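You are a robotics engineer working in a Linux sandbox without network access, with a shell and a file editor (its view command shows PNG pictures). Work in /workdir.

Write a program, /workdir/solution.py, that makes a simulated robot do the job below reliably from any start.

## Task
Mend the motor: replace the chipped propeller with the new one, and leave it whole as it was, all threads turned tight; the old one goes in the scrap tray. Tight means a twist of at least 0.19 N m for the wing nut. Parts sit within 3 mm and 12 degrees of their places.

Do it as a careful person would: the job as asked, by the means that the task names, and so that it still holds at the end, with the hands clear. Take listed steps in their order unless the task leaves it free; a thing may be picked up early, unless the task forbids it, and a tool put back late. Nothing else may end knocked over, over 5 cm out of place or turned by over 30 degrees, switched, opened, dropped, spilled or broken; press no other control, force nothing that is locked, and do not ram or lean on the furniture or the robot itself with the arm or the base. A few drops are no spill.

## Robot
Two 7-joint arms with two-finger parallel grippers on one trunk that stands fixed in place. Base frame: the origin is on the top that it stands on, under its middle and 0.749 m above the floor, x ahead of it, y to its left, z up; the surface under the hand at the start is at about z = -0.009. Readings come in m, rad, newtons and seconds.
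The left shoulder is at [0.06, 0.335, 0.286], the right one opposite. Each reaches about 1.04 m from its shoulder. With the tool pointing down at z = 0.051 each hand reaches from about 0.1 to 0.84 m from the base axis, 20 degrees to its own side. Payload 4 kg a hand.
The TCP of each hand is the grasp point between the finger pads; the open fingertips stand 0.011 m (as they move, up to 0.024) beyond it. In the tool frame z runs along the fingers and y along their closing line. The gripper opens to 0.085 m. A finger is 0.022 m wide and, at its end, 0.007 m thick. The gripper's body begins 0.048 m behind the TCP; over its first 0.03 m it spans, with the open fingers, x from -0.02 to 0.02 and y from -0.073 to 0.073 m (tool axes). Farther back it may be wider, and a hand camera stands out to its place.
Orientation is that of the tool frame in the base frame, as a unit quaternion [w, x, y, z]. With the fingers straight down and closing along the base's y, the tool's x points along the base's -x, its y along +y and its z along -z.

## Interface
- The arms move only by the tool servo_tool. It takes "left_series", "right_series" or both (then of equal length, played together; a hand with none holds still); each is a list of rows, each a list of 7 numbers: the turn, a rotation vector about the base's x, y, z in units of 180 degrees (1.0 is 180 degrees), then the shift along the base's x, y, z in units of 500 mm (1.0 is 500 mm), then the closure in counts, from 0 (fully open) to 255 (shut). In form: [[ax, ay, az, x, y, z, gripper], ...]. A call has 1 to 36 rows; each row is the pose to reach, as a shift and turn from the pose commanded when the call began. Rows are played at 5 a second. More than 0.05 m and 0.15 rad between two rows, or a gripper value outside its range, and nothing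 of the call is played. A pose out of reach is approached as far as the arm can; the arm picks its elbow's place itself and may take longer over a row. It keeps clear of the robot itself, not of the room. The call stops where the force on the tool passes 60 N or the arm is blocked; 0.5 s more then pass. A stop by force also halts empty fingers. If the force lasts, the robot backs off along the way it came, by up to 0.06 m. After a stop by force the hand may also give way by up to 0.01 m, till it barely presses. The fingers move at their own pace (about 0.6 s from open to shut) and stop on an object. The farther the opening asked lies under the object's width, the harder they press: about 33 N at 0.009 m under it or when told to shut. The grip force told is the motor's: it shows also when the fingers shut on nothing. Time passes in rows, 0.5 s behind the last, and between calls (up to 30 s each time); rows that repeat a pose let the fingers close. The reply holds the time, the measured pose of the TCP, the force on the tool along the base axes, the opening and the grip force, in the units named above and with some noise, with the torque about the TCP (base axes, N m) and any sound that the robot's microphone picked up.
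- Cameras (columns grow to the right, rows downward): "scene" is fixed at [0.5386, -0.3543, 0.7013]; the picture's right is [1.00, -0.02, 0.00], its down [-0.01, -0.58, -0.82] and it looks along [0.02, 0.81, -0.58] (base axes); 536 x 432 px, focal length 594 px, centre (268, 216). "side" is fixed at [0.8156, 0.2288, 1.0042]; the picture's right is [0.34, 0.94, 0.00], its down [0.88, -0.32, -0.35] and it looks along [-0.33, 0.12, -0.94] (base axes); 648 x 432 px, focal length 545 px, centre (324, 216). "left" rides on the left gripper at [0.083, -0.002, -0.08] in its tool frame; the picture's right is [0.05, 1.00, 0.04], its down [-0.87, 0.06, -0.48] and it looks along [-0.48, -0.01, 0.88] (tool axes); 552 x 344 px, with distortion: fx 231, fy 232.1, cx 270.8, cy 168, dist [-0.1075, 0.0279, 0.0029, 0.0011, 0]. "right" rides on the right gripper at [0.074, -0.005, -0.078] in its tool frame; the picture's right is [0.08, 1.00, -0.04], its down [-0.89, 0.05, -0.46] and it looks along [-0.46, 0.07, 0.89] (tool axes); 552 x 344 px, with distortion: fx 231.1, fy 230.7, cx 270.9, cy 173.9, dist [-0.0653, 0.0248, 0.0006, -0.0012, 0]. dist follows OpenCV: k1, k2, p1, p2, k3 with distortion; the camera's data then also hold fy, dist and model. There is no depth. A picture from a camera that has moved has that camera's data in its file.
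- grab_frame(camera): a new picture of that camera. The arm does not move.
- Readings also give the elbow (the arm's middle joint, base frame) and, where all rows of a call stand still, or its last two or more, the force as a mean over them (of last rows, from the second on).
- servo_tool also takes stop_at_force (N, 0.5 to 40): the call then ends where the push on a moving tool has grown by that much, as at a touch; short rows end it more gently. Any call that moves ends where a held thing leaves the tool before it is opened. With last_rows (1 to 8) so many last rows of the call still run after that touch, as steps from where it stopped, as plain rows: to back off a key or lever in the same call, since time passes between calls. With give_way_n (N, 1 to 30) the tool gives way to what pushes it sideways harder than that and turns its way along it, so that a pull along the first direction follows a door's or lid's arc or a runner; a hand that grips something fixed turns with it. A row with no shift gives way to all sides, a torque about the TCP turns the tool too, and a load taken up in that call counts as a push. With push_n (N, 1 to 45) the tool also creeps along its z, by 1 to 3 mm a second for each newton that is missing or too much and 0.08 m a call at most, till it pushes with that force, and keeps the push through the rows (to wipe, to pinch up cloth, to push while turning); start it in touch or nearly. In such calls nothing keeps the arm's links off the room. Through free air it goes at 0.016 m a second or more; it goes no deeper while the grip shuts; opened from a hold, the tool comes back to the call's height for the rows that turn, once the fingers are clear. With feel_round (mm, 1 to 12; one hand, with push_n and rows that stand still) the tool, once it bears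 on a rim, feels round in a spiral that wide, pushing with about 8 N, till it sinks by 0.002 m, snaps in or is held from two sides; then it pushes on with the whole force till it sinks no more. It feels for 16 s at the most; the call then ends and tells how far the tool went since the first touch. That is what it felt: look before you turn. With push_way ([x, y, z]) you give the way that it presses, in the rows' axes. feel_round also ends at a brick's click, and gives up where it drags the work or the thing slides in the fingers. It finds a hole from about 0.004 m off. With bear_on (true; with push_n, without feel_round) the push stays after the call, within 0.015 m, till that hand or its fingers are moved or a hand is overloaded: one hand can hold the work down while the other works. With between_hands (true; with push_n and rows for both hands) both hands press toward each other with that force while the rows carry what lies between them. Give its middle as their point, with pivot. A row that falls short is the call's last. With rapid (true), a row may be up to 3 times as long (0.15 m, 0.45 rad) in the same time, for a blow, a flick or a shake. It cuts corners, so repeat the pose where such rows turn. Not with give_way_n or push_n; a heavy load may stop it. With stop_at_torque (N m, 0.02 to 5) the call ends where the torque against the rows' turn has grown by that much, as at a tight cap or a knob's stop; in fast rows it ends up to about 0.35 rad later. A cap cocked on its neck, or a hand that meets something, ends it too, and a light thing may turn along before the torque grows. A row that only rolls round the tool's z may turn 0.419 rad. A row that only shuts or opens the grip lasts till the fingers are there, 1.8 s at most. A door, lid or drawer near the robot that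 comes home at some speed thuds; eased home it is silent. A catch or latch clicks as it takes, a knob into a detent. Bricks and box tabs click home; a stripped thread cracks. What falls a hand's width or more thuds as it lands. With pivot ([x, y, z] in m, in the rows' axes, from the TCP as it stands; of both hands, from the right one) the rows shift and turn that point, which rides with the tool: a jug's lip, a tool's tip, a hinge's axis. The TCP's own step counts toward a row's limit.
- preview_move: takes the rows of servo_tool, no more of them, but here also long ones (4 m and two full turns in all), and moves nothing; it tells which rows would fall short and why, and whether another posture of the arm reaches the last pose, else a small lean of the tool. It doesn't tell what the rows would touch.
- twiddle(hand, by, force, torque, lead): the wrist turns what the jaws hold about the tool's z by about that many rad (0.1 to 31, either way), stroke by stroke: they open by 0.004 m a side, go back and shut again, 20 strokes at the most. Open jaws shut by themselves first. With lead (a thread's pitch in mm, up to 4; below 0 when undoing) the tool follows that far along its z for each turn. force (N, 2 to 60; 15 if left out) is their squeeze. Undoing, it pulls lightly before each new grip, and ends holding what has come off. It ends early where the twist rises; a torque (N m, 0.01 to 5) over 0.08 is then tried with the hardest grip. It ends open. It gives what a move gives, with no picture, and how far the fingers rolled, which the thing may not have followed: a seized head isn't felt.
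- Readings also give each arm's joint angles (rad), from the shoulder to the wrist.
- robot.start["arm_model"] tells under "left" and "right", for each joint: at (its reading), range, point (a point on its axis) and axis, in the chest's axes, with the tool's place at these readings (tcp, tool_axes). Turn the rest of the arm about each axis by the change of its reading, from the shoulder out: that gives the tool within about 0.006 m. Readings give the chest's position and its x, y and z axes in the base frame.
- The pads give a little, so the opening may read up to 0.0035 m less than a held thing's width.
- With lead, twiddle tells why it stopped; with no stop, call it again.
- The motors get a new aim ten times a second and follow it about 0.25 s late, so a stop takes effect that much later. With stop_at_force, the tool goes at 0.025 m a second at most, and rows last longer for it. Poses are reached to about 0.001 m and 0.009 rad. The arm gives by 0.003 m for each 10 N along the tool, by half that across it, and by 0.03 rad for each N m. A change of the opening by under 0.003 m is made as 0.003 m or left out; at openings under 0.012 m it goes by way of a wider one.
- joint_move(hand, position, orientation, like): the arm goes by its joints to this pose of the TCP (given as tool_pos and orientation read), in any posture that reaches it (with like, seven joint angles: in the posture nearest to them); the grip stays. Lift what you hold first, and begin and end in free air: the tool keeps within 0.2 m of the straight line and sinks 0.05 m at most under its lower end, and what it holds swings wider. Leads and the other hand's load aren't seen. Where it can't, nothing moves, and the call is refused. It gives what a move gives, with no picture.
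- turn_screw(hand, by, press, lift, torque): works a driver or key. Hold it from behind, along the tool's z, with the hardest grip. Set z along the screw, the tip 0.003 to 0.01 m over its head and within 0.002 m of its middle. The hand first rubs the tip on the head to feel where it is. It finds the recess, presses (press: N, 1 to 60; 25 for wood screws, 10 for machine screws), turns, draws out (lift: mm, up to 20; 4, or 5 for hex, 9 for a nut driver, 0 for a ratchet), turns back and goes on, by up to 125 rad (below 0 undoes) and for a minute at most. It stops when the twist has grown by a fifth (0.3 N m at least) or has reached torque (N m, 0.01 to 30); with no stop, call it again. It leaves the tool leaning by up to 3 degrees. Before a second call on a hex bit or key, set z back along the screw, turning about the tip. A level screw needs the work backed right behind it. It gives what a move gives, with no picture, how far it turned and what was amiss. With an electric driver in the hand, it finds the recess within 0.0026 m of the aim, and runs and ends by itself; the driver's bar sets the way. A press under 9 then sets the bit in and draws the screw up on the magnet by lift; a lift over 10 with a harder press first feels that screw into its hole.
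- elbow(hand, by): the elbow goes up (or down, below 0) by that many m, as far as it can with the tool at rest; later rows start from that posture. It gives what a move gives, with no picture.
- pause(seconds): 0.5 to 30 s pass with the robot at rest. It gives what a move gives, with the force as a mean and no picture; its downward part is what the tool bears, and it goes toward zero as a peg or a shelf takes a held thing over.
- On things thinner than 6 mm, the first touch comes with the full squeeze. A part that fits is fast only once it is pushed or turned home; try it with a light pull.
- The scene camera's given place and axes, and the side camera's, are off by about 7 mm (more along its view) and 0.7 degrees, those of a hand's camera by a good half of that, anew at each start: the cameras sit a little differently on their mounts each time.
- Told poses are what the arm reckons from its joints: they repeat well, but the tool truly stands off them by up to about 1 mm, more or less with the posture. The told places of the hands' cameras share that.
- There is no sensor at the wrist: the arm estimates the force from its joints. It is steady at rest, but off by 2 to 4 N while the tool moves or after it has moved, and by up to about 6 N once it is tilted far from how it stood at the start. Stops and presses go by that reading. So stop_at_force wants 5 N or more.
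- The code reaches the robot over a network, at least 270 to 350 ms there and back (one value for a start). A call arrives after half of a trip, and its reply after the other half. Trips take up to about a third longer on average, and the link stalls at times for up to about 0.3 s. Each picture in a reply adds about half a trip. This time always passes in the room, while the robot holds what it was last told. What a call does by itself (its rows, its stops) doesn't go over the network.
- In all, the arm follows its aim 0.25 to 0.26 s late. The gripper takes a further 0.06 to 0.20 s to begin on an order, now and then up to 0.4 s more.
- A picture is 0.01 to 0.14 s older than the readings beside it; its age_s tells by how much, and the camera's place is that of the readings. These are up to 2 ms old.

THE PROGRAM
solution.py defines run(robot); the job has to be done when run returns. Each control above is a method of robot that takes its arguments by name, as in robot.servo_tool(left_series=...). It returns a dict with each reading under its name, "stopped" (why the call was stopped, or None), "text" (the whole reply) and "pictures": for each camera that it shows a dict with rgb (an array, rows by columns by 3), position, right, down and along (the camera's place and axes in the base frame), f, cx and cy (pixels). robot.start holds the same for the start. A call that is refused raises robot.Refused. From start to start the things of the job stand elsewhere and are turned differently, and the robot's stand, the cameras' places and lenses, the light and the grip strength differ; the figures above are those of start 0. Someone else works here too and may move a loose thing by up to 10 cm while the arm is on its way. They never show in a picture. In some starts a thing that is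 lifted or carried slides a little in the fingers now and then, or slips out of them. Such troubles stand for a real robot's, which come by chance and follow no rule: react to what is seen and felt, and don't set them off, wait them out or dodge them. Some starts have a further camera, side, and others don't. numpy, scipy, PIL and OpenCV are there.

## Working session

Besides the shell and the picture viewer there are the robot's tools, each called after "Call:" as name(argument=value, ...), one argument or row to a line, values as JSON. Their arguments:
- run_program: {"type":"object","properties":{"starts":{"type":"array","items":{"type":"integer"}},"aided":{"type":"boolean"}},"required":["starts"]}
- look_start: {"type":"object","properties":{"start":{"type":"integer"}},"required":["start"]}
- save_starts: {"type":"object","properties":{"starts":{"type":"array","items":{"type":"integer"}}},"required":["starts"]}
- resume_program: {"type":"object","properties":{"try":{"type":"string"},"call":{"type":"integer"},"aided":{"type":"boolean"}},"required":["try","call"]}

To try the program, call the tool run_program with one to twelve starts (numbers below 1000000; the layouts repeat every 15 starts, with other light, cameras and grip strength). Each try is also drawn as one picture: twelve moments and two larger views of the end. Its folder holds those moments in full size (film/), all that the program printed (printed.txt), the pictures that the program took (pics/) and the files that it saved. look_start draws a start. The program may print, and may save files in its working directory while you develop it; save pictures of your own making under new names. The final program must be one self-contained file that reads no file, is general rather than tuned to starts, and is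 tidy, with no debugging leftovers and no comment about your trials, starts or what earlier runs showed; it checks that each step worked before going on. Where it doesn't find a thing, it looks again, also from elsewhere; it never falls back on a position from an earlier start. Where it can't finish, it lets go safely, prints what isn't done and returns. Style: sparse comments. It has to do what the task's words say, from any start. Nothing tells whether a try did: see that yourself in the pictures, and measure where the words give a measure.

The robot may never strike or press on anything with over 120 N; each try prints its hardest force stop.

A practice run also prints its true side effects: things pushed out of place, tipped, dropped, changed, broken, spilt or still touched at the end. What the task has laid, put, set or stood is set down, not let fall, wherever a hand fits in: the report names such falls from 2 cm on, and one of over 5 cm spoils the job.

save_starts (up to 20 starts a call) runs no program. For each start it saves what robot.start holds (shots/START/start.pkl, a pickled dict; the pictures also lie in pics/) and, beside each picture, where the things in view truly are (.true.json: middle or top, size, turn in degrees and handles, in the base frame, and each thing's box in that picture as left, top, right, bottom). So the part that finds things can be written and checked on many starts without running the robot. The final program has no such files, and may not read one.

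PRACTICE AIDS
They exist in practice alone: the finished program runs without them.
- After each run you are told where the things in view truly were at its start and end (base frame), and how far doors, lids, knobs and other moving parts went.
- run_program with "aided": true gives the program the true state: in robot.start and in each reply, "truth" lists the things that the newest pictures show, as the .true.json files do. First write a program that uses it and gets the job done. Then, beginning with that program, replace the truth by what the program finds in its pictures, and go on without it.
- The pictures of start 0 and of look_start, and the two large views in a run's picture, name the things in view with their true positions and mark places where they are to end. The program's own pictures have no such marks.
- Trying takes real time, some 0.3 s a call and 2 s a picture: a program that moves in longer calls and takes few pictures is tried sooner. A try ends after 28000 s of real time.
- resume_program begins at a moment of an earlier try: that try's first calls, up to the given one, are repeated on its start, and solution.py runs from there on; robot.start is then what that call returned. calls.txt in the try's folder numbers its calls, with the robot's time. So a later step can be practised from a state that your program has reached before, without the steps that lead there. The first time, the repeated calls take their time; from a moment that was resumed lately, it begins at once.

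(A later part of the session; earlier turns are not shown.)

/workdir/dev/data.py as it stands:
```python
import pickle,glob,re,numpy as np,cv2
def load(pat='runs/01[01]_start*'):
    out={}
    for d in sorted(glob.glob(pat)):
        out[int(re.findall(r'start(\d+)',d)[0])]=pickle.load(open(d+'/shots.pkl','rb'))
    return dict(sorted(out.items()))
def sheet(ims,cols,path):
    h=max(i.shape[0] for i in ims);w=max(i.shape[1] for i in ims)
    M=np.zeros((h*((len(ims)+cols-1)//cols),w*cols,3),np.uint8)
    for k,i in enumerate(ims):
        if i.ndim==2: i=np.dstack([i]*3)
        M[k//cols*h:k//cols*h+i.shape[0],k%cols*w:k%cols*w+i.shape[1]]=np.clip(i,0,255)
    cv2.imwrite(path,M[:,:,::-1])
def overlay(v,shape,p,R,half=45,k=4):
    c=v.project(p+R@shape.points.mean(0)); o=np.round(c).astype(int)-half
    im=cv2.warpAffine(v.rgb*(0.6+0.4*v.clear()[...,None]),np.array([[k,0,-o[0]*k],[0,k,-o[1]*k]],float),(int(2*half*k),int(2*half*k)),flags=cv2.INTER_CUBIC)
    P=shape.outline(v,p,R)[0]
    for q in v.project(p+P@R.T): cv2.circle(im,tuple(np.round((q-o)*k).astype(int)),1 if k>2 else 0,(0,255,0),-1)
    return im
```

```bash
cd /workdir; cat dev/p1b_find.py
```

```text
def millimetres(*pieces):
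    return [np.vstack(piece) / 1000 for piece in pieces]


WING = bevelled((9.3, 21.8), (-2.9, 2.9), (3.3, 21), 1.25)
BOSS = [ring(10.4, 0), ring(10.8, 0.4), ring(10.8, 14.7), ring(10.4, 15.1)]
BLADE = np.array([(22, -10.1, 9.5), (49.6, -20.9, 10.8), (75.2, -23.4, 13.3), (90.5, -19.4, 14.7),
                  (98.6, -10.6, 17.5), (97.5, -4.6, 17.8), (89.7, 6, 19.5), (76.1, 14.8, 20.9),
                  (59.8, 18, 22.5), (46.3, 18.3, 23.1), (22.2, 10.9, 24.2)])
HUB = [ring(26, 0), ring(26, 25.3), ring(21, 34)]
SLOT = box((-0.025, 0.025), (-0.0025, 0.0025), (0,))[[0, 1, 3, 2]]
OPPOSITE = [-1, -1, 1]
NUT = Shape(millimetres(BOSS, WING, WING * OPPOSITE), [(ring(0.0052, 0.0151), 1), (ring(0.0052, 0), -1)], redness)
PROPELLER = Shape(millimetres(HUB, BLADE, BLADE * OPPOSITE),
                  [(ring(0.0051, 0.034), 1), (ring(0.021, 0.034), 1), (ring(0.0255, 0), -1), (SLOT, -1)])
WASHER = Shape(millimetres([ring(13, 0), ring(14, 1), ring(14, 8), ring(13, 9)]),
               [(ring(0.0052, 0.009), 1), (ring(0.0139, 0.008), 1), (ring(0.0052, 0), -1), (ring(0.0139, 0.001), -1)])
TRAY = Shape([np.vstack([box((-0.065, 0.065), (-0.125, 0.125), (0.019, 0.022)),
                         box((-0.062, 0.062), (-0.122, 0.122), (0,))])])

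# Heights over the bench of the propeller's seat, the washer's, the nut's and the shaft's end.
PROPELLER_SEAT, WASHER_SEAT, NUT_SEAT, SHAFT_END = 0.070, 0.104, 0.113, 0.125
PITCH = 0.0015

Pose = namedtuple("Pose", "p R score", defaults=[0.0])
LEVEL = np.array([0.01, 0.01, 1e-5, 1e-5, 1e-5, 0.2])
UPRIGHT = np.array([0.01, 0.01, 0.005, 1e-5, 1e-5, 0.2])
ON_SHAFT = np.array([0.0003, 0.0003, 0.004, 1e-5, 1e-5, 0.2])
IN_HAND = np.array([0.003, 0.0005, 0.002, 0.01, 0.1, 0.1])
LOOSE = np.array([0.01, 0.01, 0.005, 0.2, 0.2, 0.2])


def turns_of(count, tips=(0,)):
    """Turns spread over half a circle, each after each tipping about x."""
    return [rz(k * PI / count) @ turn([tip, 0, 0]) for tip in tips for k in range(count)]


def tilt_of(pose):
    return np.arccos(np.clip(pose.R[2, 2], -1, 1))


def yaw_of(pose):
    return bearing(pose.R[:, 0])


def fit(shape, views, guess, slack, reaches=(6, 4, 2.5, 2), frame=np.eye(3)):
    """Lay a shape's outline on the pictures' edges; slack is the doubt in its shift and turn along frame."""
    def pose(x):
        x = x * slack
        return guess.p + frame @ x[:3], turn(frame @ x[3:]) @ guess.R

    def errors(x):
        p, R = pose(x)
        return np.concatenate([e.errors(p, R, reach / 2) for e in edges] + [x])

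    x = np.zeros(6)
    for reach in reaches:
        edges = [Edges(view, shape, *pose(x), reach) for view in views]
        x = least_squares(errors, x, max_nfev=4).x
    return Pose(*pose(x), np.mean([e.score(*pose(x)) for e in edges]))


def best_fit(shape, views, guesses, slack, frame=np.eye(3)):
    rough = sorted((fit(shape, views, guess, slack, (6, 3), frame) for guess in guesses), key=lambda f: -f.score)
    fine = [fit(shape, views, guess, slack, (4, 2.5, 2, 2), frame) for guess in rough[:3]]
    return max(fine, key=lambda f: f.score, default=Pose(np.zeros(3), np.eye(3)))


def red_spots(view, z):
    """Red patches of about the nut's size, as (pixel, point on the level z)."""
    red, spots = redness(view.rgb) * view.clear(), []
    for level in (0.45, 0.6, 0.8):
        mask = cv2.morphologyEx((red > level).astype(np.uint8), cv2.MORPH_CLOSE, np.ones((3, 3), np.uint8))
        count, labels, stats, centres = cv2.connectedComponentsWithStats(mask)
        for k in np.flatnonzero(stats[1:, cv2.CC_STAT_AREA] > 12) + 1:
            p = view.on_level(centres[k], z)
            depth = (p - view.eye) @ view.axes[:, 2]
            area = stats[k, cv2.CC_STAT_AREA] * depth ** 3 / np.linalg.norm(p - view.eye) / np.prod(view.focal)
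            if 1.2e-4 < area < 1.5e-3 and all(span(p, other) > 0.025 for _, other in spots):
                if np.percentile(red[labels == k], 75) > level + 0.1:
                    spots.append((centres[k], p))
    return spots


def motor_places(views):
    """Where a red patch stands on something dark, the likeliest first."""
    z = NUT_SEAT + 0.005
    body = np.vstack([ring(0.022, -0.04, 12), ring(0.03, -0.07, 12)])
    spots = []
    for k, view in enumerate(views):
        bright = np.percentile(view.rgb.max(2), 75)
        for _, p in red_spots(view, z):
            colours = view.sample(view.project(p + body))
            dark = np.mean((colours.max(1) < 0.7 * bright) & (redness(colours) < 0.3))
            if dark > 0.4 and np.hypot(*p[:2]) < 1.2:
                spots.append((k, p, dark))
    places = []
    for _, p, _ in spots:
        near = {k: (q, dark) for k, q, dark in spots if span(p, q) < 0.04}
        places.append((sum(dark ** 2 for _, dark in near.values()), np.mean([q for q, _ in near.values()], 0)))
    places = [p for _, p in sorted(places, key=lambda place: -place[0])]
    return [p for k, p in enumerate(places) if all(span(p, q) > 0.04 for q in places[:k])]


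def motor_in(view, near):
    """The poses of the nut and of the propeller under it, if the picture shows them close to a point."""
    for _, p in sorted(red_spots(view, near[2]), key=lambda spot: span(spot[1], near)):
        if span(p, near) < 0.06:
            nut = best_fit(NUT, [view], [Pose(p, rz(a)) for a in np.arange(6) * PI / 6], LEVEL)
            under = nut.p - 0.0375 * UP
            propeller = best_fit(PROPELLER, [view], [Pose(under, rz(a)) for a in np.arange(20) * PI / 20], ON_SHAFT)
            if nut.score > 0.35 and propeller.score > 0.25:
                return nut, propeller
    return None


def calibrate(views, nut, z_doubt, fix=None):
    """The hand camera's error on its mount and the nut's pose, from pictures of the nut from all round."""
    doubt = np.array([0.02, 0.02, z_doubt, 0.3, 0.004, 0.004, 0.006, 0.007, 0.007, 0.007])
    first = np.r_[nut.p, yaw_of(nut), np.zeros(6)]

    def apply(x):
        values = first + x * doubt
        for view in views:
            view.correct(values[4:])
        return values[:3], rz(values[3])

    def spot_errors(x):
        p, _ = apply(x)
        return np.concatenate([view.project(p) - pixel for view, pixel in spots] + [x])

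    def edge_errors(x):
        p, R = apply(x)
        return np.concatenate([e.errors(p, R, reach / 2) for e in edges] + [x])

    if fix is None:
        spots = [(view, pixel) for view in views for pixel, p in red_spots(view, nut.p[2]) if span(p, nut.p) < 0.04]
        x = least_squares(spot_errors, np.zeros(10), loss="soft_l1", f_scale=2).x
    else:
        x = np.r_[np.zeros(4), fix] / doubt
    for reach in (6, 4, 3, 2, 2):
        p, R = apply(x)
        edges = [Edges(view, NUT, p, R, reach) for view in views]
        x = least_squares(edge_errors, x, max_nfev=8).x
    p, R = apply(x)
    return (x * doubt)[4:], Pose(p, R, np.mean([e.score(p, R) for e in edges]))


def outline_peaks(shape, view, centre, half, cell, turns, count=4):
    """Places on a level where the picture's edges run like the shape's outline in one of the given turns."""
    image, valid, grid = view.plan(centre, half, cell)
    image = cv2.GaussianBlur(image, (0, 0), 1.2)
    gx, gy = np.gradient(image, axis=(0, 1))
    total = np.sum(gx * gx + gy * gy, 2) + (0.03 * image.mean(2) + 1) ** 2
    field = np.dstack([np.sum(gx * gx - gy * gy, 2), np.sum(2 * gx * gy, 2)]) * (valid / total)[..., None]
    radius = int(np.linalg.norm(shape.points, axis=1).max() / cell) + 3
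    field = np.pad(field, ((radius, radius), (radius, radius), (0, 0))).astype(np.float32)
    above = View({"rgb": np.zeros((1, 1, 3)), "position": 50 * UP, "right": [0, 1, 0], "down": [1, 0, 0],
                  "along": -UP, "f": 50 / cell, "cx": radius + 0.5, "cy": radius + 0.5})
    scores = []
    for R in turns:
        points, normals, _ = shape.outline(above, np.zeros(3), R, 1.0)
        columns, rows = np.round(above.project(points @ R.T)).astype(int).T
        ny, nx = normals.T
        pattern = np.zeros((2 * radius + 1, 2 * radius + 1, 2), np.float32)
        np.add.at(pattern, (rows, columns), np.column_stack([nx * nx - ny * ny, 2 * nx * ny]) / len(points))
        scores.append(cv2.matchTemplate(field, pattern, cv2.TM_CCORR))
    score, which = np.max(scores, 0), np.argmax(scores, 0)
    peaks = np.argwhere((score == ndimage.maximum_filter(score, radius // 2 | 1)) & (score > 0.12))
    peaks = sorted(map(tuple, peaks), key=lambda peak: -score[peak])[:count]
    return [Pose(grid[peak], turns[which[peak]], score[peak]) for peak in peaks]


def sightings(shape, view, z):
    """Rough poses in which a picture may show a part whose middle is at about the height z."""
    centre, half = at(view.eye, z), 1.15 * (view.eye[2] - z)
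    if shape is NUT:
        turns = turns_of(6, [0, PI / 2, -PI / 2, 2.5, -2.5])
        return [Pose(p, R) for _, p in red_spots(view, z) for R in turns]
    if shape is WASHER:
        return (outline_peaks(shape, view, centre, half, 0.0015, [np.eye(3)], 6)
                + outline_peaks(shape, view, centre, half, 0.0015, turns_of(8, [PI / 2]), 3))
    return [Pose(peak.p, peak.R @ over) for over in turns_of(1, [0, PI])
            for peak in outline_peaks(shape, view, centre, half, 0.003, turns_of(24, [0, PI]), 3)]


def footprint(grid, pose, half_x, half_y):
    local = (grid - pose.p) @ rz(yaw_of(pose))
    return (np.abs(local[..., 0]) < half_x) & (np.abs(local[..., 1]) < half_y)


def bare_bench(image, sample):
    """The cells of a plan that are smooth and coloured like most of the sample's cells."""
    logs = np.log(cv2.GaussianBlur(image, (0, 0), 0.8) + 12)
    slope = np.linalg.norm(np.concatenate(np.gradient(logs, axis=(0, 1)), 2), axis=2)
    usual = np.median(logs[sample], 0)
    light = np.mean(logs - usual, 2)
    hue = np.linalg.norm(logs - usual - light[..., None], axis=2)
    return (hue < 0.08 + 0.35 * np.std(usual)) & (np.abs(light) < 0.5) & (slope < 0.12)
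```

```bash
cd /workdir; cat dev/p2_arm.py; cat dev/dbg.py
```

```text
class Arm:
    """One arm, moved in absolute poses."""

    def __init__(self, robot, side):
        self.robot, self.side, self.reply = robot, side, robot.start
        model = robot.start["arm_model"][side]
        joints = np.array(model["point"])
        self.shoulder = at(joints[0], joints[1][2]) + robot.start["chest position"]
        upper, fore = np.linalg.norm(joints[3] - joints[1]), np.linalg.norm(joints[5] - joints[3])
        self.hand = np.linalg.norm(model["tcp"] - joints[5])
        self.nearest = np.sqrt(upper ** 2 + fore ** 2 + 2 * upper * fore * np.cos(model["range"][3][1]))
        self.farthest = upper + fore - 0.01
        self.aim = self.p, self.R
        self.width = self.opening

    def read(self, name):
        return np.array(self.reply[f"{self.side}_{name}"], float)

    @property
    def p(self):
        return self.read("tool_pos")

    @property
    def R(self):
        return Rotation.from_quat(np.roll(self.read("orientation"), -1)).as_matrix()

    @property
    def opening(self):
        return float(self.read("opening"))

    def room(self, p, R):
        """How far a pose lies inside the arm's reach."""
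        stretch = np.linalg.norm(p - self.hand * R[:, 2] - self.shoulder)
        return min(stretch - self.nearest, self.farthest - stretch)

    def slant(self, p):
        """The least tipping of an upright hand that brings p within reach."""
        axis = np.cross(UP, heading(bearing(p - self.shoulder)))
        tips = [turn(angle * axis) for angle in np.arange(0, 0.12, 0.005)]
        return next((tip for tip in tips if self.room(p, tip @ DOWN) > 0.002), tips[0])

    def mid_yaw(self, p):
        """The yaw at which the last joint is in the middle of its range."""
        return bearing(p - self.shoulder) + PI

    def roll(self, p, yaw):
        return wrap(yaw - self.mid_yaw(p))

    def roll_now(self):
        roll = self.roll(self.aim[0], split(self.aim[1])[0])
        joint = self.read("joint angles")[6] * (-1 if self.side == "left" else 1)
        return joint + wrap(roll - joint)

    def play(self, poses, **options):
        """Play (position, orientation[, opening]) rows; returns why they were stopped."""
        for first in range(0, len(poses), 36):
            rows, (p0, R0) = [], self.aim
            for p, R, *width in poses[first:first + 36]:
                self.width = width[0] if width else self.width
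                closure = np.clip(round(255 * (1 - self.width / 0.085)), 0, 255)
                rows.append([float(v) for v in (*turn_vector(R @ R0.T) / PI, *(p - p0) / 0.5, closure)])
            self.reply = self.robot.servo_tool(**{f"{self.side}_series": rows}, **options)
            stopped = self.reply["stopped"]
            if stopped and "row's line" in stopped:
                way = (p - p0) / np.linalg.norm(p - p0)
                self.aim = p0 + way * np.dot(self.p - p0, way), R if np.allclose(R, R0, atol=0.005) else self.R
            elif stopped or "out of reach" in self.reply["text"] or "push_n" in options:
                self.aim = self.p, self.R
            else:
                self.aim = p, R
            if stopped:
                return stopped
        return None

    def move(self, p, R=None, width=None, speed=0.2, rest=1, **options):
        """Go straight to a pose, rolling the way that the last joint allows."""
        p0, R0 = self.aim
        R = R0 if R is None else R
        (yaw0, lean0), (yaw1, lean1) = split(R0), split(R)
        roll = self.roll_now() - wrap(self.mid_yaw(p) - self.mid_yaw(p0))
        yaw = wrap(yaw1 - yaw0)
        if abs(roll + yaw) > PI + 0.2:
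            yaw = wrap(roll + yaw) - roll
        angle = abs(yaw) + np.linalg.norm(lean1 - lean0)
        count = int(np.ceil(max(np.linalg.norm(p - p0) / (0.2 * speed), angle / 0.14, 1)))
        parts = list(np.arange(1, count + 1) / count)
        if speed > 0.05:
            parts = [0.3 / count] + parts[:-1] + [1 - 0.3 / count, 1.0]
        self.width = self.width if width is None else width
        return self.play([(p0 + s * (p - p0), rz(yaw0 + s * yaw) @ turn(lean0 + s * (lean1 - lean0)) @ DOWN)
                          for s in parts + [1.0] * rest], **options)

    def spin(self, p, R):
        """Roll briskly about the tool's own axis into a pose close by."""
        roll = self.roll_now()
        angle = self.roll(p, split(R)[0]) - roll
        count = int(np.ceil(abs(angle) / 0.38))
        self.play([(p, R @ rz(angle * left)) for left in np.linspace(1, 0, count + 1)] + [(p, R)])

    def settle(self, p, R):
        """Take up what is left of the servo's error."""
        for _ in range(3):
            shift, twist = p - self.p, turn_vector(R @ self.R.T)
            if np.linalg.norm(shift) < 0.0004 and np.linalg.norm(twist) < 0.01 or np.linalg.norm(shift) > 0.01:
                break
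            self.play([(self.aim[0] + 0.8 * shift, turn(0.6 * twist) @ self.aim[1])] * 2)

    def touch(self, z, force=6.0, speed=0.012):
        """Go down toward z; True if something was met on the way."""
        return bool(self.move(at(self.aim[0], z), speed=speed, rest=0, stop_at_force=force))

    def jaws(self, width, rows=1):
        self.play([(*self.aim, width)] * rows)


import pickle
np.set_printoptions(suppress=True,linewidth=250)
_log=open('log.txt','w'); _shots=[]; _truth={}
def log(*a): print(*a,file=_log,flush=True)
def show(a,tag):
    y,l=split(a.R)
    log('  ',tag,'t=%.1f'%a.reply['time'],'p',a.p,'err',((a.p-a.aim[0])*1000).round(1),'yaw %.1f roll %.2f'%(np.degrees(y),a.roll_now()),'lean',np.degrees(l[:2]).round(1),'F',a.read('force'),'Mz',a.read('moment')[2],'open',a.opening,str(a.reply['stopped'] or '')[:130],
      [l[:200] for l in a.reply['text'].split('\n') if not l.startswith(('left_','right_','chest','time','left joints','right joints','stopped'))] or '')
def shot(job,g):
    a=job.arm
    _truth.clear(); _truth.update({t['name']:t for t in g.get('truth') or []})
    _shots.append(dict(side=a.side,p=a.p,R=a.R,opening=a.opening,fix=job.fix,truth=g.get('truth'),bench=getattr(job,'bench',None),shaft=getattr(job,'shaft',None),time=a.reply['time']))
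    pickle.dump(_shots,open('meta.pkl','wb'))
def saw(tag,name,f):
    if f is None: return log(tag,name,'#%d'%(len(_shots)-1),'None')
    t=_truth.get({'washer':'zinc anode washer'}.get(name,name))
    e='' if not t else 'ERR %s yaw %.1f tilt %s'%(((f.p-(t.get('centre') or t['top']))*1e3).round(1),np.degrees(wrap(yaw_of(f)-np.radians(t['yaw'] or 0),PI)),t.get('tilt'))
    log(tag,name,'#%d'%(len(_shots)-1),f.p.round(4),'yaw %.1f tilt %.1f score %.2f'%(np.degrees(yaw_of(f)),np.degrees(np.arccos(np.clip(f.R[2,2],-1,1))),f.score),e)


def keep(job,tag):
    def plain(v):
        if isinstance(v,Pose): return ('Pose',tuple(v))
        if isinstance(v,(Part,Arm)): return ('ref',getattr(v,'name',None) or v.side)
        return v
    d=dict(job={k:plain(v) for k,v in job.__dict__.items() if k not in('robot','arms','nut','washer','old','new','parts')},
           parts={k:plain(getattr(job,k).pose) for k in('nut','washer','old','new')},arms=[(a.aim,a.width) for a in job.arms],model=job.robot.start['arm_model'],time=job.arm.reply['time'])
    pickle.dump(d,open('state_%s.pkl'%tag.replace(' ','_'),'wb')); log('STATE',tag,'t=%.1f'%job.arm.reply['time'])
def restore(robot,path):
    d=pickle.load(open(path,'rb')); robot.start['arm_model']=d['model']; job=Job(robot)
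    refs={getattr(v,'name',None) or v.side:v for v in [job.nut,job.washer,job.old,job.new,*job.arms]}
    def back(v):
        if isinstance(v,tuple) and isinstance(v[0],str): return Pose(*v[1]) if v[0]=='Pose' else refs[v[1]]
        return v
    for k,v in d['job'].items(): setattr(job,k,back(v))
    for k,v in d['parts'].items(): getattr(job,k).pose=back(v)
    for a,(aim,w) in zip(job.arms,d['arms']): a.aim,a.width=aim,w
    return job
```

```bash
cd /workdir; sed -n 1,300p dev/p3_job.py
```

```text
class Part:
    """A loose part: its width in the fingers, its middle's depth beyond the TCP, the hand's yaws on it."""

    def __init__(self, name, shape, width, depth, sides, seat):
        self.name, self.shape, self.width, self.depth, self.sides = name, shape, width, depth, np.radians(sides)
        self.half = shape.height / 2
        self.seat = seat + self.half
        self.pose = None


CARRY = 0.182
CELL = 0.005
CAMERA = box((0.065, 0.105), (-0.024, 0.024), (-0.095, -0.068))


def hand_pose(pose, grip):
    """The TCP's pose for a part's pose; grip is the part's pose in the tool frame."""
    R = pose.R @ grip.R.T
    return pose.p - R @ grip.p, R


class Job:
    def __init__(self, robot):
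        self.robot = robot
        self.arms = [Arm(robot, side) for side in ("left", "right")]
        self.fix = np.zeros(6)
        hub_sides = np.add.outer([0, 180], [-30, -15, 0, 15, 30]).ravel()
        self.nut = Part("wing nut", NUT, 0.044, 0.017, [90, 270], NUT_SEAT)
        self.washer = Part("washer", WASHER, 0.028, 0.0215, np.arange(0, 360, 30), WASHER_SEAT)
        self.old = Part("chipped propeller", PROPELLER, 0.052, 0.011, hub_sides, PROPELLER_SEAT)
        self.new = Part("new propeller", PROPELLER, 0.052, 0.011, hub_sides, PROPELLER_SEAT)
        self.held = self.grip = self.shaft = None

    # Seeing

    def look(self):
        arm = self.arm
        reply = self.robot.grab_frame(camera=arm.side)
        shot(self, reply)  #D
        return View(reply["pictures"][arm.side], self.fix, finger_boxes(arm.p, arm.R, arm.opening))

    def look_from(self, p, roll):
        self.arm.move(p, tool(self.arm.mid_yaw(p) + roll), rest=2)
        return self.look()

    def choose_arm(self, p):
        """Work with the arm that is nearer to p, and take the other out of its way."""
        self.arm, idle = sorted(self.arms, key=lambda arm: span(arm.shoulder, p))
        aside = at(idle.shoulder + [0.3, 0, 0], 0.42)
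        idle.move(at(idle.p, 0.42))
        idle.move(aside, tool(idle.mid_yaw(aside) + idle.roll_now()))
        if self.arm.p[2] < 0.31:
            self.arm.move(at(self.arm.p, 0.315))

    def likely_places(self):
        hands = {arm.side: finger_boxes(arm.p, arm.R, arm.opening) for arm in self.arms}
        yield from motor_places([View(picture, fingers=hands.get(camera, ()))
                                 for camera, picture in self.robot.start["pictures"].items()])[:3]
        for angle in (0.6, 1.1, 0.1, -0.6, -1.1):
            p = at(0.58 * heading(angle), 0.4)
            self.choose_arm(p)
            yield from motor_places([self.look_from(p, roll) for roll in (-PI / 2, PI / 2)])[:2]

    def find_motor(self):
        """Pictures of the motor from all round, with the rough poses of its nut and propeller."""
        for near in self.likely_places():
            if min(span(arm.shoulder, near) for arm in self.arms) > 0.68:
                continue
            self.choose_arm(near)
            way = 1 if self.arm.roll_now() > 0 else -1
            views = [self.look_from(at(near, 0.315), way * roll) for roll in (2.1, 0, -2.1)]
            found = next(filter(None, (motor_in(view, near) for view in views)), None)
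            if found:
                p = found[0].p
                outward = heading(bearing(p - self.arm.shoulder))
                for roll, aside in ((-PI / 2, 0.05), (-PI / 2, 0), (0, 0), (PI / 2, 0), (PI / 2, 0.05)):
                    views.append(self.look_from(p + aside * outward + (0.052 + 0.6 * aside) * UP, way * roll))
                return (views, *found)
        raise Failed("the motor is nowhere in sight")

    def survey(self):
        views, nut, old = self.find_motor()
        arm = self.arm
        fix, nut = calibrate(views, nut, 0.01)
        saw('cal0', 'wing nut', nut)  #D

        # The fingertips on the wings give the height, which the pictures leave open.
        arm.move(nut.p + 0.05 * UP, tool(self.wing_yaw(nut, PI / 4)), width=0.028)
        if not arm.touch(nut.p[2] + 0.02, speed=0.008):
            raise Failed("the wing nut is not where it was seen")
        show(arm, 'touch')  #D
        rise = arm.p[2] - tip_length(arm.opening) - self.nut.half - nut.p[2]
        arm.move(arm.p + 0.02 * UP)
        self.fix, nut = calibrate(views, Pose(nut.p + rise * UP, nut.R), 1e-4,
                                  fix + np.r_[views[0].axes[2] * rise, 0, 0, 0])
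        self.nut.pose = nut
        self.old.pose = old = fit(PROPELLER, views, Pose(nut.p - 0.0375 * UP, old.R), ON_SHAFT)
        self.bench = old.p[2] - self.old.seat
        self.shaft, self.pin = at(nut.p, self.bench), yaw_of(old)
        self.slant = arm.slant(self.shaft + (self.nut.seat + self.nut.depth) * UP)
        saw('cal', 'wing nut', nut); saw('cal', 'chipped propeller', old); log('bench', self.bench, 'fix', self.fix.round(4), 'slant', np.degrees(turn_vector(self.slant)).round(1))  #D

        self.tray = self.tray_in(views[:3]) or self.search(self.tray_in, self.shaft, "scrap tray")
        self.new.pose = self.part_in(self.new, views[:3]) or self.search_part(self.new)
        saw('cal', 'scrap tray', self.tray); saw('cal', 'new propeller', self.new.pose)  #D
        self.map_bench(views[:3])

    def tray_in(self, views):
        turns = [rz(a) for a in np.arange(45) * PI / 45]
        peaks = [peak for view in views
                 for peak in outline_peaks(TRAY, view, at(view.eye, self.bench + 0.02), 0.42, 0.004, turns, 2)]
        tray = best_fit(TRAY, views, [Pose(at(peak.p, self.bench + 0.011), peak.R) for peak in peaks], LEVEL)
        return tray if tray.score > 0.3 else None

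    def part_in(self, part, views):
        """The pose of a part that lies about, if the pictures show it."""
        z, guesses = self.bench + part.half, []
        for view in views:
            centre, half = at(view.eye, z), 1.15 * (view.eye[2] - z)
            if part is self.nut:
                guesses += [Pose(p, rz(a)) for _, p in red_spots(view, z) for a in np.arange(6) * PI / 6]
            elif part is self.washer:
                guesses += outline_peaks(WASHER, view, centre, half, 0.0015, [np.eye(3)], 6)
            else:
                guesses += outline_peaks(PROPELLER, view, centre, half, 0.003, [rz(a) for a in np.arange(24) * PI / 24])
        other = {self.old: self.new, self.new: self.old}.get(part)
        guesses = [guess for guess in guesses if not other or span(guess.p, other.pose.p) > 0.05]
        pose = best_fit(part.shape, views, guesses, LEVEL)
        saw('part_in', part.name, pose)  #D
        return pose if pose.score > 0.3 else None

    def search(self, finder, near, name):
        """Look all round from over a place and from beside it, until the finder has something."""
        arm = self.arm
        for height, aside in [(0.22, 0 * UP), (0.32, 0 * UP)] + [(0.32, 0.2 * heading(a)) for a in np.arange(4) * PI / 2]:
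            p = at(near + aside, self.bench + height)
            if arm.room(p, DOWN) > 0.01:
                arm.move(at(arm.p, p[2]))
                way = 1 if arm.roll_now() > 0 else -1
                found = finder([self.look_from(p, way * roll) for roll in (2.1, 0, -2.1)])
                if found:
                    return found
        raise Failed(f"the {name} is nowhere in sight")

    def search_part(self, part):
        return self.search(lambda views: self.part_in(part, views), part.pose.p if part.pose else self.shaft, part.name)

    def map_bench(self, views):
        """Note for each cell round the motor how far it lies inside the bare bench."""
        plans = [view.plan(self.shaft, 0.45, CELL) for view in views]
        self.grid = grid = plans[0][2]
        sample = footprint(grid, self.new.pose, 0.12, 0.08)
        bare, blocked = np.zeros_like(sample), np.zeros_like(sample)
        for image, valid, _ in sorted(plans, key=lambda plan: -np.sum(plan[1] & sample)):
            if np.sum(valid & sample) > 50:
                cells = bare_bench(image, valid & sample)
                bare, blocked = bare | valid & cells, blocked | valid & ~cells
                sample = bare & ~blocked
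        free = ndimage.binary_opening(bare & ~blocked & ~footprint(grid, self.tray, 0.07, 0.13), iterations=2)
        labels, _ = ndimage.label(free)
        round_motor = np.linalg.norm(grid - self.shaft, axis=2) < 0.11
        free &= np.isin(labels, labels[round_motor | footprint(grid, self.new.pose, 0.08, 0.06)])
        self.inside = CELL * (ndimage.distance_transform_edt(free) - ndimage.distance_transform_edt(~free))

    def bare_round(self, p):
        cell = np.round((p - self.grid[0, 0])[:2] / CELL).astype(int)
        return self.inside[tuple(np.clip(cell, 0, len(self.grid) - 1))]

    def on_shaft(self, part, z, yaws, view=None):
        """The pose of a part that sits on the shaft at about a height."""
        view = view or self.look()
        return best_fit(part.shape, [view], [Pose(at(self.shaft, z), rz(yaw)) for yaw in yaws], ON_SHAFT)

    # Gripping and carrying

    def strain(self, p, R):
        """How awkward a pose of the hand is: for the joints, and for keeping off the bench and the motor."""
        arm = self.arm
        roll = abs(arm.roll(p, bearing(R[:, 1]) - PI / 2))
        camera = p + CAMERA @ R.T - self.shaft
        radius = np.hypot(camera[:, 0], camera[:, 1])
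        gap = min(camera[:, 2].min(), np.maximum(radius - 0.04, camera[:, 2] - 0.135).min())
        return (200 * max(0, 0.008 - arm.room(p, R)) + 0.05 * roll + 10 * max(0, roll - 2.5)
                + np.hypot(R[0, 2], R[1, 2]) + 100 * max(0, 0.015 - gap)
                + 3 * max(0, -self.bare_round(camera.mean(0) + self.shaft)) * (camera[:, 2].min() < 0.15))

    def easiest(self, poses, grip):
        return min(poses, key=lambda pose: self.strain(*hand_pose(pose, grip)))

    def choose_grip(self, part, goals):
        """The way to hold a part that suits both where it is and where it goes."""
        options = []
        for side in part.sides:
            for lean in np.radians([0] if part is self.nut else np.arange(-27, 28, 3)):
                R = tool(side, lean).T
                grip = Pose((part.depth + 0.011 * abs(np.sin(lean))) * UP, R)
                cost = self.strain(*hand_pose(part.pose, grip)) + 0.1 * abs(np.sin(side)) * (part is not self.washer)
                options.append((cost + min((self.strain(*hand_pose(goal, grip)) for goal in goals), default=0), grip))
        return min(options, key=lambda option: option[0])[1]

    def check_hold(self):
        if self.held and self.arm.opening < self.held.width - 0.008:
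            show(self.arm, 'DROPPED')  #D
            self.held.pose, self.held = self.held_pose(), None
            raise Dropped

    def held_pose(self):
        return Pose(self.arm.p + self.arm.R @ self.grip.p, self.arm.R @ self.grip.R)

    def go(self, p, R=None, **options):
        stopped = self.arm.move(p, R, **options)
        show(self.arm, 'go')  #D
        self.check_hold()
        if stopped and "stop_at_force" not in options:
            raise Failed(f"the arm was stopped: {stopped}")
        return stopped

    def lower(self, z, speed=0.012):
        """Go down toward z; True if something was met on the way."""
        return bool(self.go(at(self.arm.aim[0], z), speed=speed, rest=0, stop_at_force=7))

    def rise(self):
        p, top = self.arm.aim[0], self.bench + CARRY
        if p[2] < top - 0.005:
            self.go(at(p, top), speed=0.05 if span(p, self.shaft) < 0.02 else 0.12, rest=0)

    def go_over(self, p, R, width=None):
        self.rise()
        self.go(at(p, self.bench + CARRY), R, width=width, speed=0.15)

    def close_on(self, part, grip):
        self.arm.jaws(0)
        show(self.arm, 'closed')  #D
        if abs(self.arm.opening - part.width) > 0.0035:
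            self.arm.jaws(part.width + 0.022)
            return False
        self.held, self.grip = part, grip
        return True

    def let_go(self):
        part, self.held = self.held, None
        self.arm.jaws(part.width + 0.016)

    def regard(self):
        """See how the held part lies in the fingers now."""
        self.check_hold()
        arm, held, view = self.arm, self.held_pose(), self.look()
        guesses = [Pose(held.p + arm.R @ [x, 0, z], held.R)
                   for x, z in ((0, 0), (0, 0.005), (0.005, 0), (-0.005, 0.005))]
        seen = best_fit(self.held.shape, [view], guesses, IN_HAND, arm.R)
        saw('regard', self.held.name, seen); log('   shift', ((seen.p - held.p) @ arm.R * 1e3).round(1), 'turn', np.degrees(turn_vector(seen.R @ held.R.T) @ arm.R).round(1))  #D
        moved = np.linalg.norm(seen.p - held.p) > 0.0015 or np.linalg.norm((seen.R - held.R)[:, 2]) > 0.05
        if moved and seen.score > 0.4:
            self.grip = Pose((seen.p - arm.p) @ arm.R, arm.R.T @ seen.R)

    def still_there(self, part):
        """Look at a part again; False if it has gone from where it was."""
        view = self.look()
        pose = fit(part.shape, [view], part.pose, LEVEL)
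        saw('again', part.name, pose)  #D
        if pose.score > 0.4:
            part.pose = pose
        return pose.score > 0.4

    def pick_up(self, part, goals=()):
        """Take a part from where it lies, following it if it is moved meanwhile."""
        for attempt in range(6):
            if attempt:
                self.rise()
                part.pose = self.search_part(part)
            grip = self.choose_grip(part, goals)
            self.go_over(*hand_pose(part.pose, grip), width=part.width + 0.024)
            for height, options in ((0.055, {"speed": 0.12}), (0, {"speed": 0.025, "stop_at_force": 8})):
                if not self.still_there(part):
                    break
                p, R = hand_pose(part.pose, grip)
                if self.go(p + height * UP, R, **options):
                    break
            else:
                if self.still_there(part):
                    self.arm.settle(*hand_pose(part.pose, grip))
                    if self.close_on(part, grip):
                        return
        raise Failed(f"the {part.name} could not be picked up")

    def work_round(self, p, R, push, radius, twist=0.0):
        """Circle round the line through p with a light push along it, to free a part that catches on the shaft."""
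        centre = at(p, self.arm.p[2] + push)
        angles = np.linspace(0, 2 * PI, 25 if twist else 9)
        self.arm.play([(centre + radius * heading(a), rz(twist * np.sin(a)) @ R) for a in angles] + [(centre, R)])
        show(self.arm, 'WORKED')  #D
        self.check_hold()

    def pull_off(self, part, goals=()):
        for _ in range(3):
            grip = self.choose_grip(part, goals)
            p, R = hand_pose(part.pose, grip)
            self.go_over(p, R, width=part.width + 0.022)
            self.go(p + 0.025 * UP, R, speed=0.08)
```

```bash
cd /workdir; sed -n 301,600p dev/p3_job.py
```

```text
            self.go(p, R, speed=0.02, stop_at_force=8)
            if self.close_on(part, grip):
                for attempt in range(8):
                    if not self.go(at(p, self.bench + CARRY), R, speed=0.025, stop_at_force=8 + 4 * attempt):
                        return
                    self.work_round(p, R, 0.0025, 0.001 + 0.0002 * attempt)
                break
        raise Failed(f"the {part.name} does not come off the shaft")

    def set_down(self, goal):
        """Lower the held part into a pose until it bears; False if it does not bear there."""
        self.go(*hand_pose(Pose(goal.p + 0.035 * UP, goal.R), self.grip), speed=0.12)
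        self.regard()
        p, R = hand_pose(goal, self.grip)
        self.go(p + 0.03 * UP, R, speed=0.05)
        if self.lower(p[2] - 0.01) and self.arm.p[2] < p[2] + 0.005:
            self.let_go()
        self.rise()
        return not self.held

    def free_spot(self):
        """A place on the bare bench near the motor, within easy reach and clear of the other parts."""
        def distance(p):
            return np.linalg.norm((self.grid - p)[..., :2], axis=2)

        clear = self.inside
        for part, radius in ((self.nut, 0.03), (self.washer, 0.03), (self.old, 0.1), (self.new, 0.1)):
            if part.pose and part is not self.held:
                clear = np.minimum(clear, distance(part.pose.p) - radius)
        away, out = distance(self.shaft), distance(self.arm.shoulder)
        cost = np.where((away > 0.13) & (out > 0.28) & (out < 0.66) & (clear > 0.025),
                        away - 5 * np.minimum(clear, 0.06), np.inf)
        if np.isinf(cost.min()):
            raise Failed("there is no free place on the bench")
        return self.grid[np.unravel_index(np.argmin(cost), cost.shape)]

    def park(self, part, goals=()):
        for _ in range(5):
            spot = self.free_spot()
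            goal = self.easiest([Pose(spot + part.half * UP, rz(a)) for a in np.arange(24) * PI / 12], self.grip)
            self.go_over(*hand_pose(goal, self.grip))
            image, valid, _ = self.look().plan(spot, 0.025, CELL)
            log('spot', spot.round(3), 'clear', self.bare_round(spot), 'bare', valid.mean(), bare_bench(image, valid)[valid].mean())  #D
            if bare_bench(image, valid)[valid].mean() > 0.9 and self.set_down(goal):
                part.pose = goal
                return
            self.inside = np.minimum(self.inside, np.linalg.norm(self.grid - spot, axis=2) - 0.03)
        raise Failed(f"the {part.name} could not be set down")

    # The steps of the job

    def transfer(self, part, put, goals=()):
        """Take a part and put it somewhere, fetching it again whenever it slips out."""
        keep(self, put.__name__ + '_' + part.name)  #D
        for _ in range(6):
            try:
                log('== take', part.name)  #D
                if span(part.pose.p, self.shaft) > 0.004:
                    self.pick_up(part, goals)
                elif part is self.nut:
                    self.undo_nut()
                else:
                    self.pull_off(part, goals)
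                log('== put', part.name)  #D
                return put(part, goals)
            except Dropped:
                print(f"The {part.name} slipped out; fetching it.")
                keep(self, 'drop%d' % self.arm.reply['time'])  #D
                self.rise()
                part.pose = self.search_part(part)
        raise Failed(f"the {part.name} keeps slipping out")

    def tray_goals(self):
        return [Pose(at(self.tray.p, self.bench + 0.003 + self.old.half), self.tray.R @ rz(a)) for a in (-PI / 2, PI / 2)]

    def shaft_goals(self, part):
        yaws = self.pin + (np.array([0, PI]) if part.shape is PROPELLER else np.arange(12) * PI / 6)
        return [Pose(self.shaft + part.seat * UP, rz(yaw)) for yaw in yaws]

    def in_tray(self, pose):
        return footprint(pose.p, self.tray, 0.035, 0.04) and pose.p[2] < self.bench + 0.03

    def scrap(self, part, goals=()):
        for _ in range(4):
            goal = self.easiest(self.tray_goals(), self.grip)
            self.go_over(*hand_pose(goal, self.grip))
            tray = fit(TRAY, [self.look()], self.tray, LEVEL)
            saw('tray', 'scrap tray', tray)  #D
            if tray.score > 0.2 and span(tray.p, self.tray.p) < 0.012 and self.set_down(goal):
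                part.pose = goal
                return
            self.tray = self.search(self.tray_in, self.shaft, "scrap tray")
        raise Failed("the chipped propeller could not be set down in the tray")

    def onto_shaft(self, goal):
        """Bring the held part down over the shaft's end; returns the hand's pose for the goal."""
        arm, part = self.arm, self.held
        self.go_over(*hand_pose(goal, self.grip))
        self.regard()
        p, R = hand_pose(goal, self.grip)
        end = p[2] + SHAFT_END + part.half - part.seat
        self.go(at(p, end + 0.008), R, speed=0.04)
        arm.settle(at(p, end + 0.008), R)
        for attempt in range(3):
            self.go(p - 0.006 * UP, R, speed=0.012, rest=0, stop_at_force=7)
            log('past end', round((end - arm.p[2]) * 1e3, 1))  #D
            if arm.p[2] < end - 0.0012 or attempt == 2:
                return p, R
            if attempt:
                arm.play([arm.aim] * 3, push_n=10, feel_round=5, push_way=[0, 0, -1])
                show(self.arm, 'FEEL')  #D
                p = at(arm.p, p[2]) if arm.p[2] < end - 0.0012 else p
            else:
                self.work_round(p, R, -0.002, 0.0012)

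    def mount(self, part, goals):
        for _ in range(3):
            goal = self.easiest(goals, self.grip)
            p, R = self.onto_shaft(goal)
            for attempt in range(5):
                held = self.held_pose()
                nearly = held.p[2] < goal.p[2] + 0.012
                if nearly:
                    seen = self.on_shaft(part, (held.p[2] + goal.p[2]) / 2, [yaw_of(held)])
                    saw('mounted', part.name, seen); log('over seat', round((seen.p[2] - goal.p[2]) * 1e3, 1), round((held.p[2] - goal.p[2]) * 1e3, 1))  #D
                    if min(held.p[2], seen.p[2]) < goal.p[2] + 0.002 and seen.p[2] < goal.p[2] + 0.003:
                        part.pose = goal
                        self.let_go()
                        return self.rise()
                on_pin = nearly and part is self.new
                self.work_round(p, R, -0.0025, 0.001 + 0.0002 * attempt, 0.08 * attempt * on_pin)
                self.go(p - 0.006 * UP, R, speed=0.012, rest=0, stop_at_force=7 + 3 * attempt)
        raise Failed(f"the {part.name} does not go onto the shaft")

    def wing_yaw(self, nut, roll):
        """The hand's yaw for gripping the nut by its wing tips, as near to a roll of the wrist as may be."""
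        wanted = self.arm.mid_yaw(nut.p) + roll
        return wanted + wrap(yaw_of(nut) + PI / 2 - wanted, PI)

    def grip_wings(self, roll):
        """Take the nut on the shaft by its wing tips."""
        nut, grip = self.nut, Pose(self.nut.depth * UP, tool(PI / 2).T)
        for attempt in range(3):
            pose = Pose(at(self.shaft, nut.pose.p[2]), self.slant @ rz(self.wing_yaw(nut.pose, roll) - PI / 2))
            p, R = hand_pose(pose, grip)
            if np.linalg.norm(self.arm.p - p) > 0.006:
                self.go_over(p, R, width=nut.width + 0.018)
                self.go(p, R, speed=0.025, stop_at_force=8)
            else:
                self.arm.spin(p, R)
            if self.close_on(nut, grip):
                nut.pose = pose
                return
            self.rise()
            self.see_nut()
        raise Failed("the wing nut cannot be gripped")

    def see_nut(self):
        """Check on the nut on the shaft; returns how far it stands over its seat."""
        nut = self.nut
        for _ in range(2):
            seen = self.on_shaft(nut, nut.pose.p[2], yaw_of(nut.pose) + np.arange(6) * PI / 6)
            saw('nut', 'wing nut', seen); log('   height', round((nut.pose.p[2] - self.bench - nut.seat) * 1e3, 1), 'seen', round((seen.p[2] - self.bench - nut.seat) * 1e3, 1))  #D
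            if seen.score > 0.4:
                nut.pose = Pose((nut.pose.p + seen.p) / 2, seen.R)
                return nut.pose.p[2] - self.bench - nut.seat
            self.rise()
        raise Dropped

    def turn_nut(self, angle, step, **options):
        """Turn the held nut about the shaft, following its thread; True if the turn was stopped."""
        p, R = self.nut.pose[:2]
        angles = np.linspace(0, angle, int(np.ceil(abs(angle) / step)) + 1)[1:]
        stopped = self.arm.play([hand_pose(Pose(p + PITCH * a / (2 * PI) * UP, R @ rz(a)), self.grip)
                                 for a in [*angles, angle]], **options)
        show(self.arm, 'turned')  #D
        if stopped:
            angle += wrap(yaw_of(self.held_pose()) - bearing((R @ rz(angle))[:, 0]) + angle / 2) - angle / 2
        self.nut.pose = Pose(p + PITCH * angle / (2 * PI) * UP, R @ rz(angle))
        return bool(stopped)

    def nut_is_fast(self):
        """Try the held nut with a light pull."""
        p, R = hand_pose(self.nut.pose, self.grip)
        z = self.arm.p[2]
        self.go(at(p, z + 0.0035), R, speed=0.01)
        log('   pulled', round((self.arm.p[2] - z) * 1e3, 1))  #D
        if self.arm.p[2] > z + 0.002 and not self.go(at(p, z + 0.012), R, speed=0.01, stop_at_force=8):
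            return False
        self.go(at(p, z), R, speed=0.04, rest=0)
        return True

    def undo_nut(self):
        height = self.nut.pose.p[2] - self.bench - self.nut.seat
        for _ in range(24):
            self.grip_wings(-1.0)
            self.turn_nut(PI / 2 - self.arm.roll_now(), 0.38)
            if height > 0.005 and not self.nut_is_fast():
                return
            self.let_go()
            height = self.see_nut()
        raise Failed("the wing nut does not come off")

    def start_nut(self, nut):
        """Set the held nut on the shaft and turn it until the thread holds it."""
        for attempt in range(5):
            wings = (tool(self.arm.mid_yaw(self.shaft) + 2.4) @ self.grip.R)[:, 0]
            R = self.slant @ rz(bearing(wings))
            self.onto_shaft(Pose(self.shaft + nut.seat * UP, R))
            nut.pose = Pose(self.shaft if attempt % 2 == 0 else self.held_pose().p, R)
            for _ in range(2):
                nut.pose = Pose(at(nut.pose.p, self.held_pose().p[2] - 0.002), nut.pose.R)
                self.turn_nut(-2.4, 0.14, stop_at_torque=0.45)
            if self.nut_is_fast():
                nut.pose = Pose(at(self.shaft, self.held_pose().p[2]), nut.pose.R)
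                return self.let_go()
        raise Failed("the wing nut does not take the thread")

    def let_go_of_twist(self):
        """The twist that the hand had on the nut, from what is lost of it on letting go."""
        before = self.arm.read("moment")[2]
        self.let_go()
        log('   twist', round(before - self.arm.read("moment")[2], 2))  #D
        return before - self.arm.read("moment")[2]

    def screw_on(self, nut, goals=()):
        """Run the nut down by half turns, then tighten it in small steps."""
        self.start_nut(nut)
        twist = 0.0
        for _ in range(40):
            height = self.see_nut()
            if twist > 0.36 and height < 0.0025:
                return self.rise()
            snug = twist > 0.12
            self.grip_wings(max(self.arm.roll_now(), -0.5) if snug else 1.0)
            if not snug:
                step, torque = (0.1, 0.27) if height < 0.0025 else (0.38, 0.45)
                snug = self.turn_nut(-PI / 2 - self.arm.roll_now(), step, stop_at_torque=torque)
            if snug:
                self.turn_nut(-0.1, 0.035)
            twist = self.let_go_of_twist()
        raise Failed("the wing nut does not get tight")

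    def mend(self):
        self.survey()
        self.washer.pose = self.shaft_goals(self.washer)[0]
        self.transfer(self.nut, self.park)
        self.transfer(self.washer, self.park)
        self.transfer(self.old, self.scrap, self.tray_goals())
        self.transfer(self.new, self.mount, self.shaft_goals(self.new))
        self.transfer(self.washer, self.mount, self.shaft_goals(self.washer))
        self.transfer(self.nut, self.screw_on)
        self.go(at(self.shaft, self.bench + 0.3))


def run(robot):
    job = Job(robot)
    try:
        job.mend()
        print("Done.")
    except (Failed, robot.Refused) as error:
        print(f"Not done: {error}.")
```

```bash
cd /workdir; cat dev/t_lie.py; cat dev/base.py; cat dev/ed.py; cat lg.sh; cat dev/x2.py; ls runs | tail -30
```

```text
from base import *
S={'wing nut':NUT,'zinc anode washer':WASHER,'new propeller':PROPELLER,'chipped propeller':PROPELLER}
def lying(shape,views,bench,avoid):
    guesses=[]
    for view in views:
        z=bench+shape.height/2+0.003
        for g in sightings(shape,view,z):
            if avoid is None or span(g.p,avoid)>0.04:
                guesses+=[Pose(view.on_level(view.project(g.p),z+up),g.R) for up in ((0,0.018) if shape is PROPELLER else (0,0.01) if shape is WASHER else (0,))]
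    return best_fit(shape,views,guesses,LOOSE),len(guesses)
ims=[]
for d in sorted(glob.glob('runs/017_*')):
    M=shots(d); k=0; last={}
    while k<len(M):
        m=M[k]; last.update(m['T'])
        if 'tag' not in m: k+=1; continue
        name,h=m['tag']; ms=M[k:k+3]; k+=3
        if sys.argv[1] not in name or str(h) not in sys.argv[2]: continue
        T={}; [T.update(x['T']) for x in ms]; t=T.get(name); vs=[view(x) for x in ms]; t0=time.time()
        o={'new propeller':'chipped propeller','chipped propeller':'new propeller'}.get(name)
        f,n=lying(S[name],vs,m['bench'],last[o]['centre'] if o else None)
        print(d[-2:],name[:4],h,n,'score %.2f tilt %.0f'%(f.score,np.degrees(tilt_of(f))),t and '| true %d err %s yaw %.0f'%(t['tilt'],((f.p-t['centre'])*1e3).round(),np.degrees(wrap(yaw_of(f)-np.radians(t['yaw']),PI))),'%.1fs'%(time.time()-t0))
        ims.append(overlay(vs[1],S[name],f.p,f.R,*((90,1) if o else (22,4))))
sheet(ims,9,'v/a.png')
import os; os.environ['OMP_NUM_THREADS']='1'; os.environ['OPENBLAS_NUM_THREADS']='1'
import sys,json,time; sys.path.insert(0,'dev')
from data import *
for _f in ['p0_head','p1a_view','p1b_find','p2_arm']: exec(compile(open(f'dev/{_f}.py').read(),f'dev/{_f}.py','exec'))
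np.set_printoptions(suppress=True,linewidth=200)
from PIL import Image
def shots(d):
    M=pickle.load(open(d+'/meta.pkl','rb'))
    fs=[f for f in sorted(glob.glob(d+'/pics/*.png'),key=lambda f:int(os.path.basename(f).split('_')[0])) if not os.path.basename(f).startswith('000')][-len(M):]
    for m,f in zip(M,fs): m['file']=f; m['T']={t['name']:t for t in m['truth'] or [] if 'centre' in t}
    return M
def view(m):
    pic=json.load(open(m['file'][:-3]+'json')); pic['rgb']=np.array(Image.open(m['file']).convert('RGB'))
    return View(pic,m['fix'],finger_boxes(m['p'],m['R'],m['opening']))
import re
class F:
    def __init__(s,p): s.p='/workdir/dev/'+p; s.t=open(s.p).read()
    def rep(s,a,b):
        assert s.t.count(a)==1,(s.t.count(a),a); s.t=s.t.replace(a,b); s.save()
    def method(s,name,new,ind='    '):
        m=re.search(r'^%sdef %s\(.*?(?=^%s[^ \n]|^[^ \n]|\Z)'%(ind,name,ind),s.t,re.S|re.M); assert m,name
        tail='\n'*(len(m.group(0))-len(m.group(0).rstrip('\n')))
        s.t=s.t[:m.start()]+(new.strip('\n')+tail if new else '')+s.t[m.end():]; s.save()
    def func(s,name,new): s.method(name,new,'')
    def save(s): open(s.p,'w').write(s.t)
#!/bin/bash
sed 's/err \[[^]]*\] //; s/F \[[^]]*\] //; s/lean \[[^]]*\] //; s/; the commanded.*//; s/stopped in row/row/; s/(left hand): //; s/(right hand): //; s/the force on the tool changed by as much as was asked/force/' | cut -c1-200
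def run(robot):
    job=Job(robot); rng=np.random.default_rng(int(abs(robot.start['left_tool_pos'][0])*1e4+abs(robot.start['right_tool_pos'][1])*1e7))
    job.survey(); a=job.arm
    job.washer.pose = job.shaft_goals(job.washer)[0]
    def drop(part,a0,a1,lo,hi,R=None):
        try:
            u=rng.uniform(lo,hi); job.go_over(a0+u*(a1-a0),a.aim[1] if R is None else R)
            job.held=None; a.jaws(0.085)
        except Dropped: u=-1
        job.rise()
        near=a.p; way = 1 if a.roll_now() > 0 else -1; t=None
        name={'washer':'zinc anode washer'}.get(part.name,part.name)
        for h in (0.3,0.2):
            for roll in (2.1,0,-2.1):
                job.look_from(at(near,job.bench+h),way*roll); t=_truth.get(name,t); _shots[-1]['tag']=(name,h)
            way=-way
            if not t: break
            near=np.array(t['centre'])
            if a.room(at(near,job.bench+0.2),DOWN)<0: break
        pickle.dump(_shots,open('meta.pkl','wb'))
        log('FELL',name,'u %.2f'%u,t and ((t['centre']-job.shaft).round(3),round(span(t['centre'],job.shaft),3),t['yaw'],t['tilt']))
        if t: part.pose=Pose(np.array(t['centre']),rz(np.radians(t['yaw'] or 0)))
        return t
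    try:
        job.undo_nut(); drop(job.nut,job.shaft,job.free_spot(),0.1,1)
        job.pull_off(job.washer); drop(job.washer,job.shaft,job.free_spot(),0.1,1)
        try: job.pull_off(job.old,job.tray_goals())
        except Dropped: job.pull_off(job.old,job.tray_goals())
        drop(job.old,job.shaft,job.tray.p,0.05,0.9)
        for k in range(3):
            job.pick_up(job.new); t=drop(job.new,job.shaft,job.new.pose.p,0.02,0.6)
            if not t or t['tilt']>2 or t['centre'][2]>job.bench+0.02: break
    except (Failed,Dropped) as e: log('END',repr(e))
011_start8
011_start9
013_start0
013_start11
014_start11
015_start11
016_start1
016_start10
016_start11
016_start12
016_start2
016_start3
016_start4
016_start5
016_start6
016_start7
016_start8
016_start9
017_start13
017_start14
017_start15
017_start16
017_start17
017_start18
017_start19
017_start20
017_start21
017_start22
017_start23
017_start26
```

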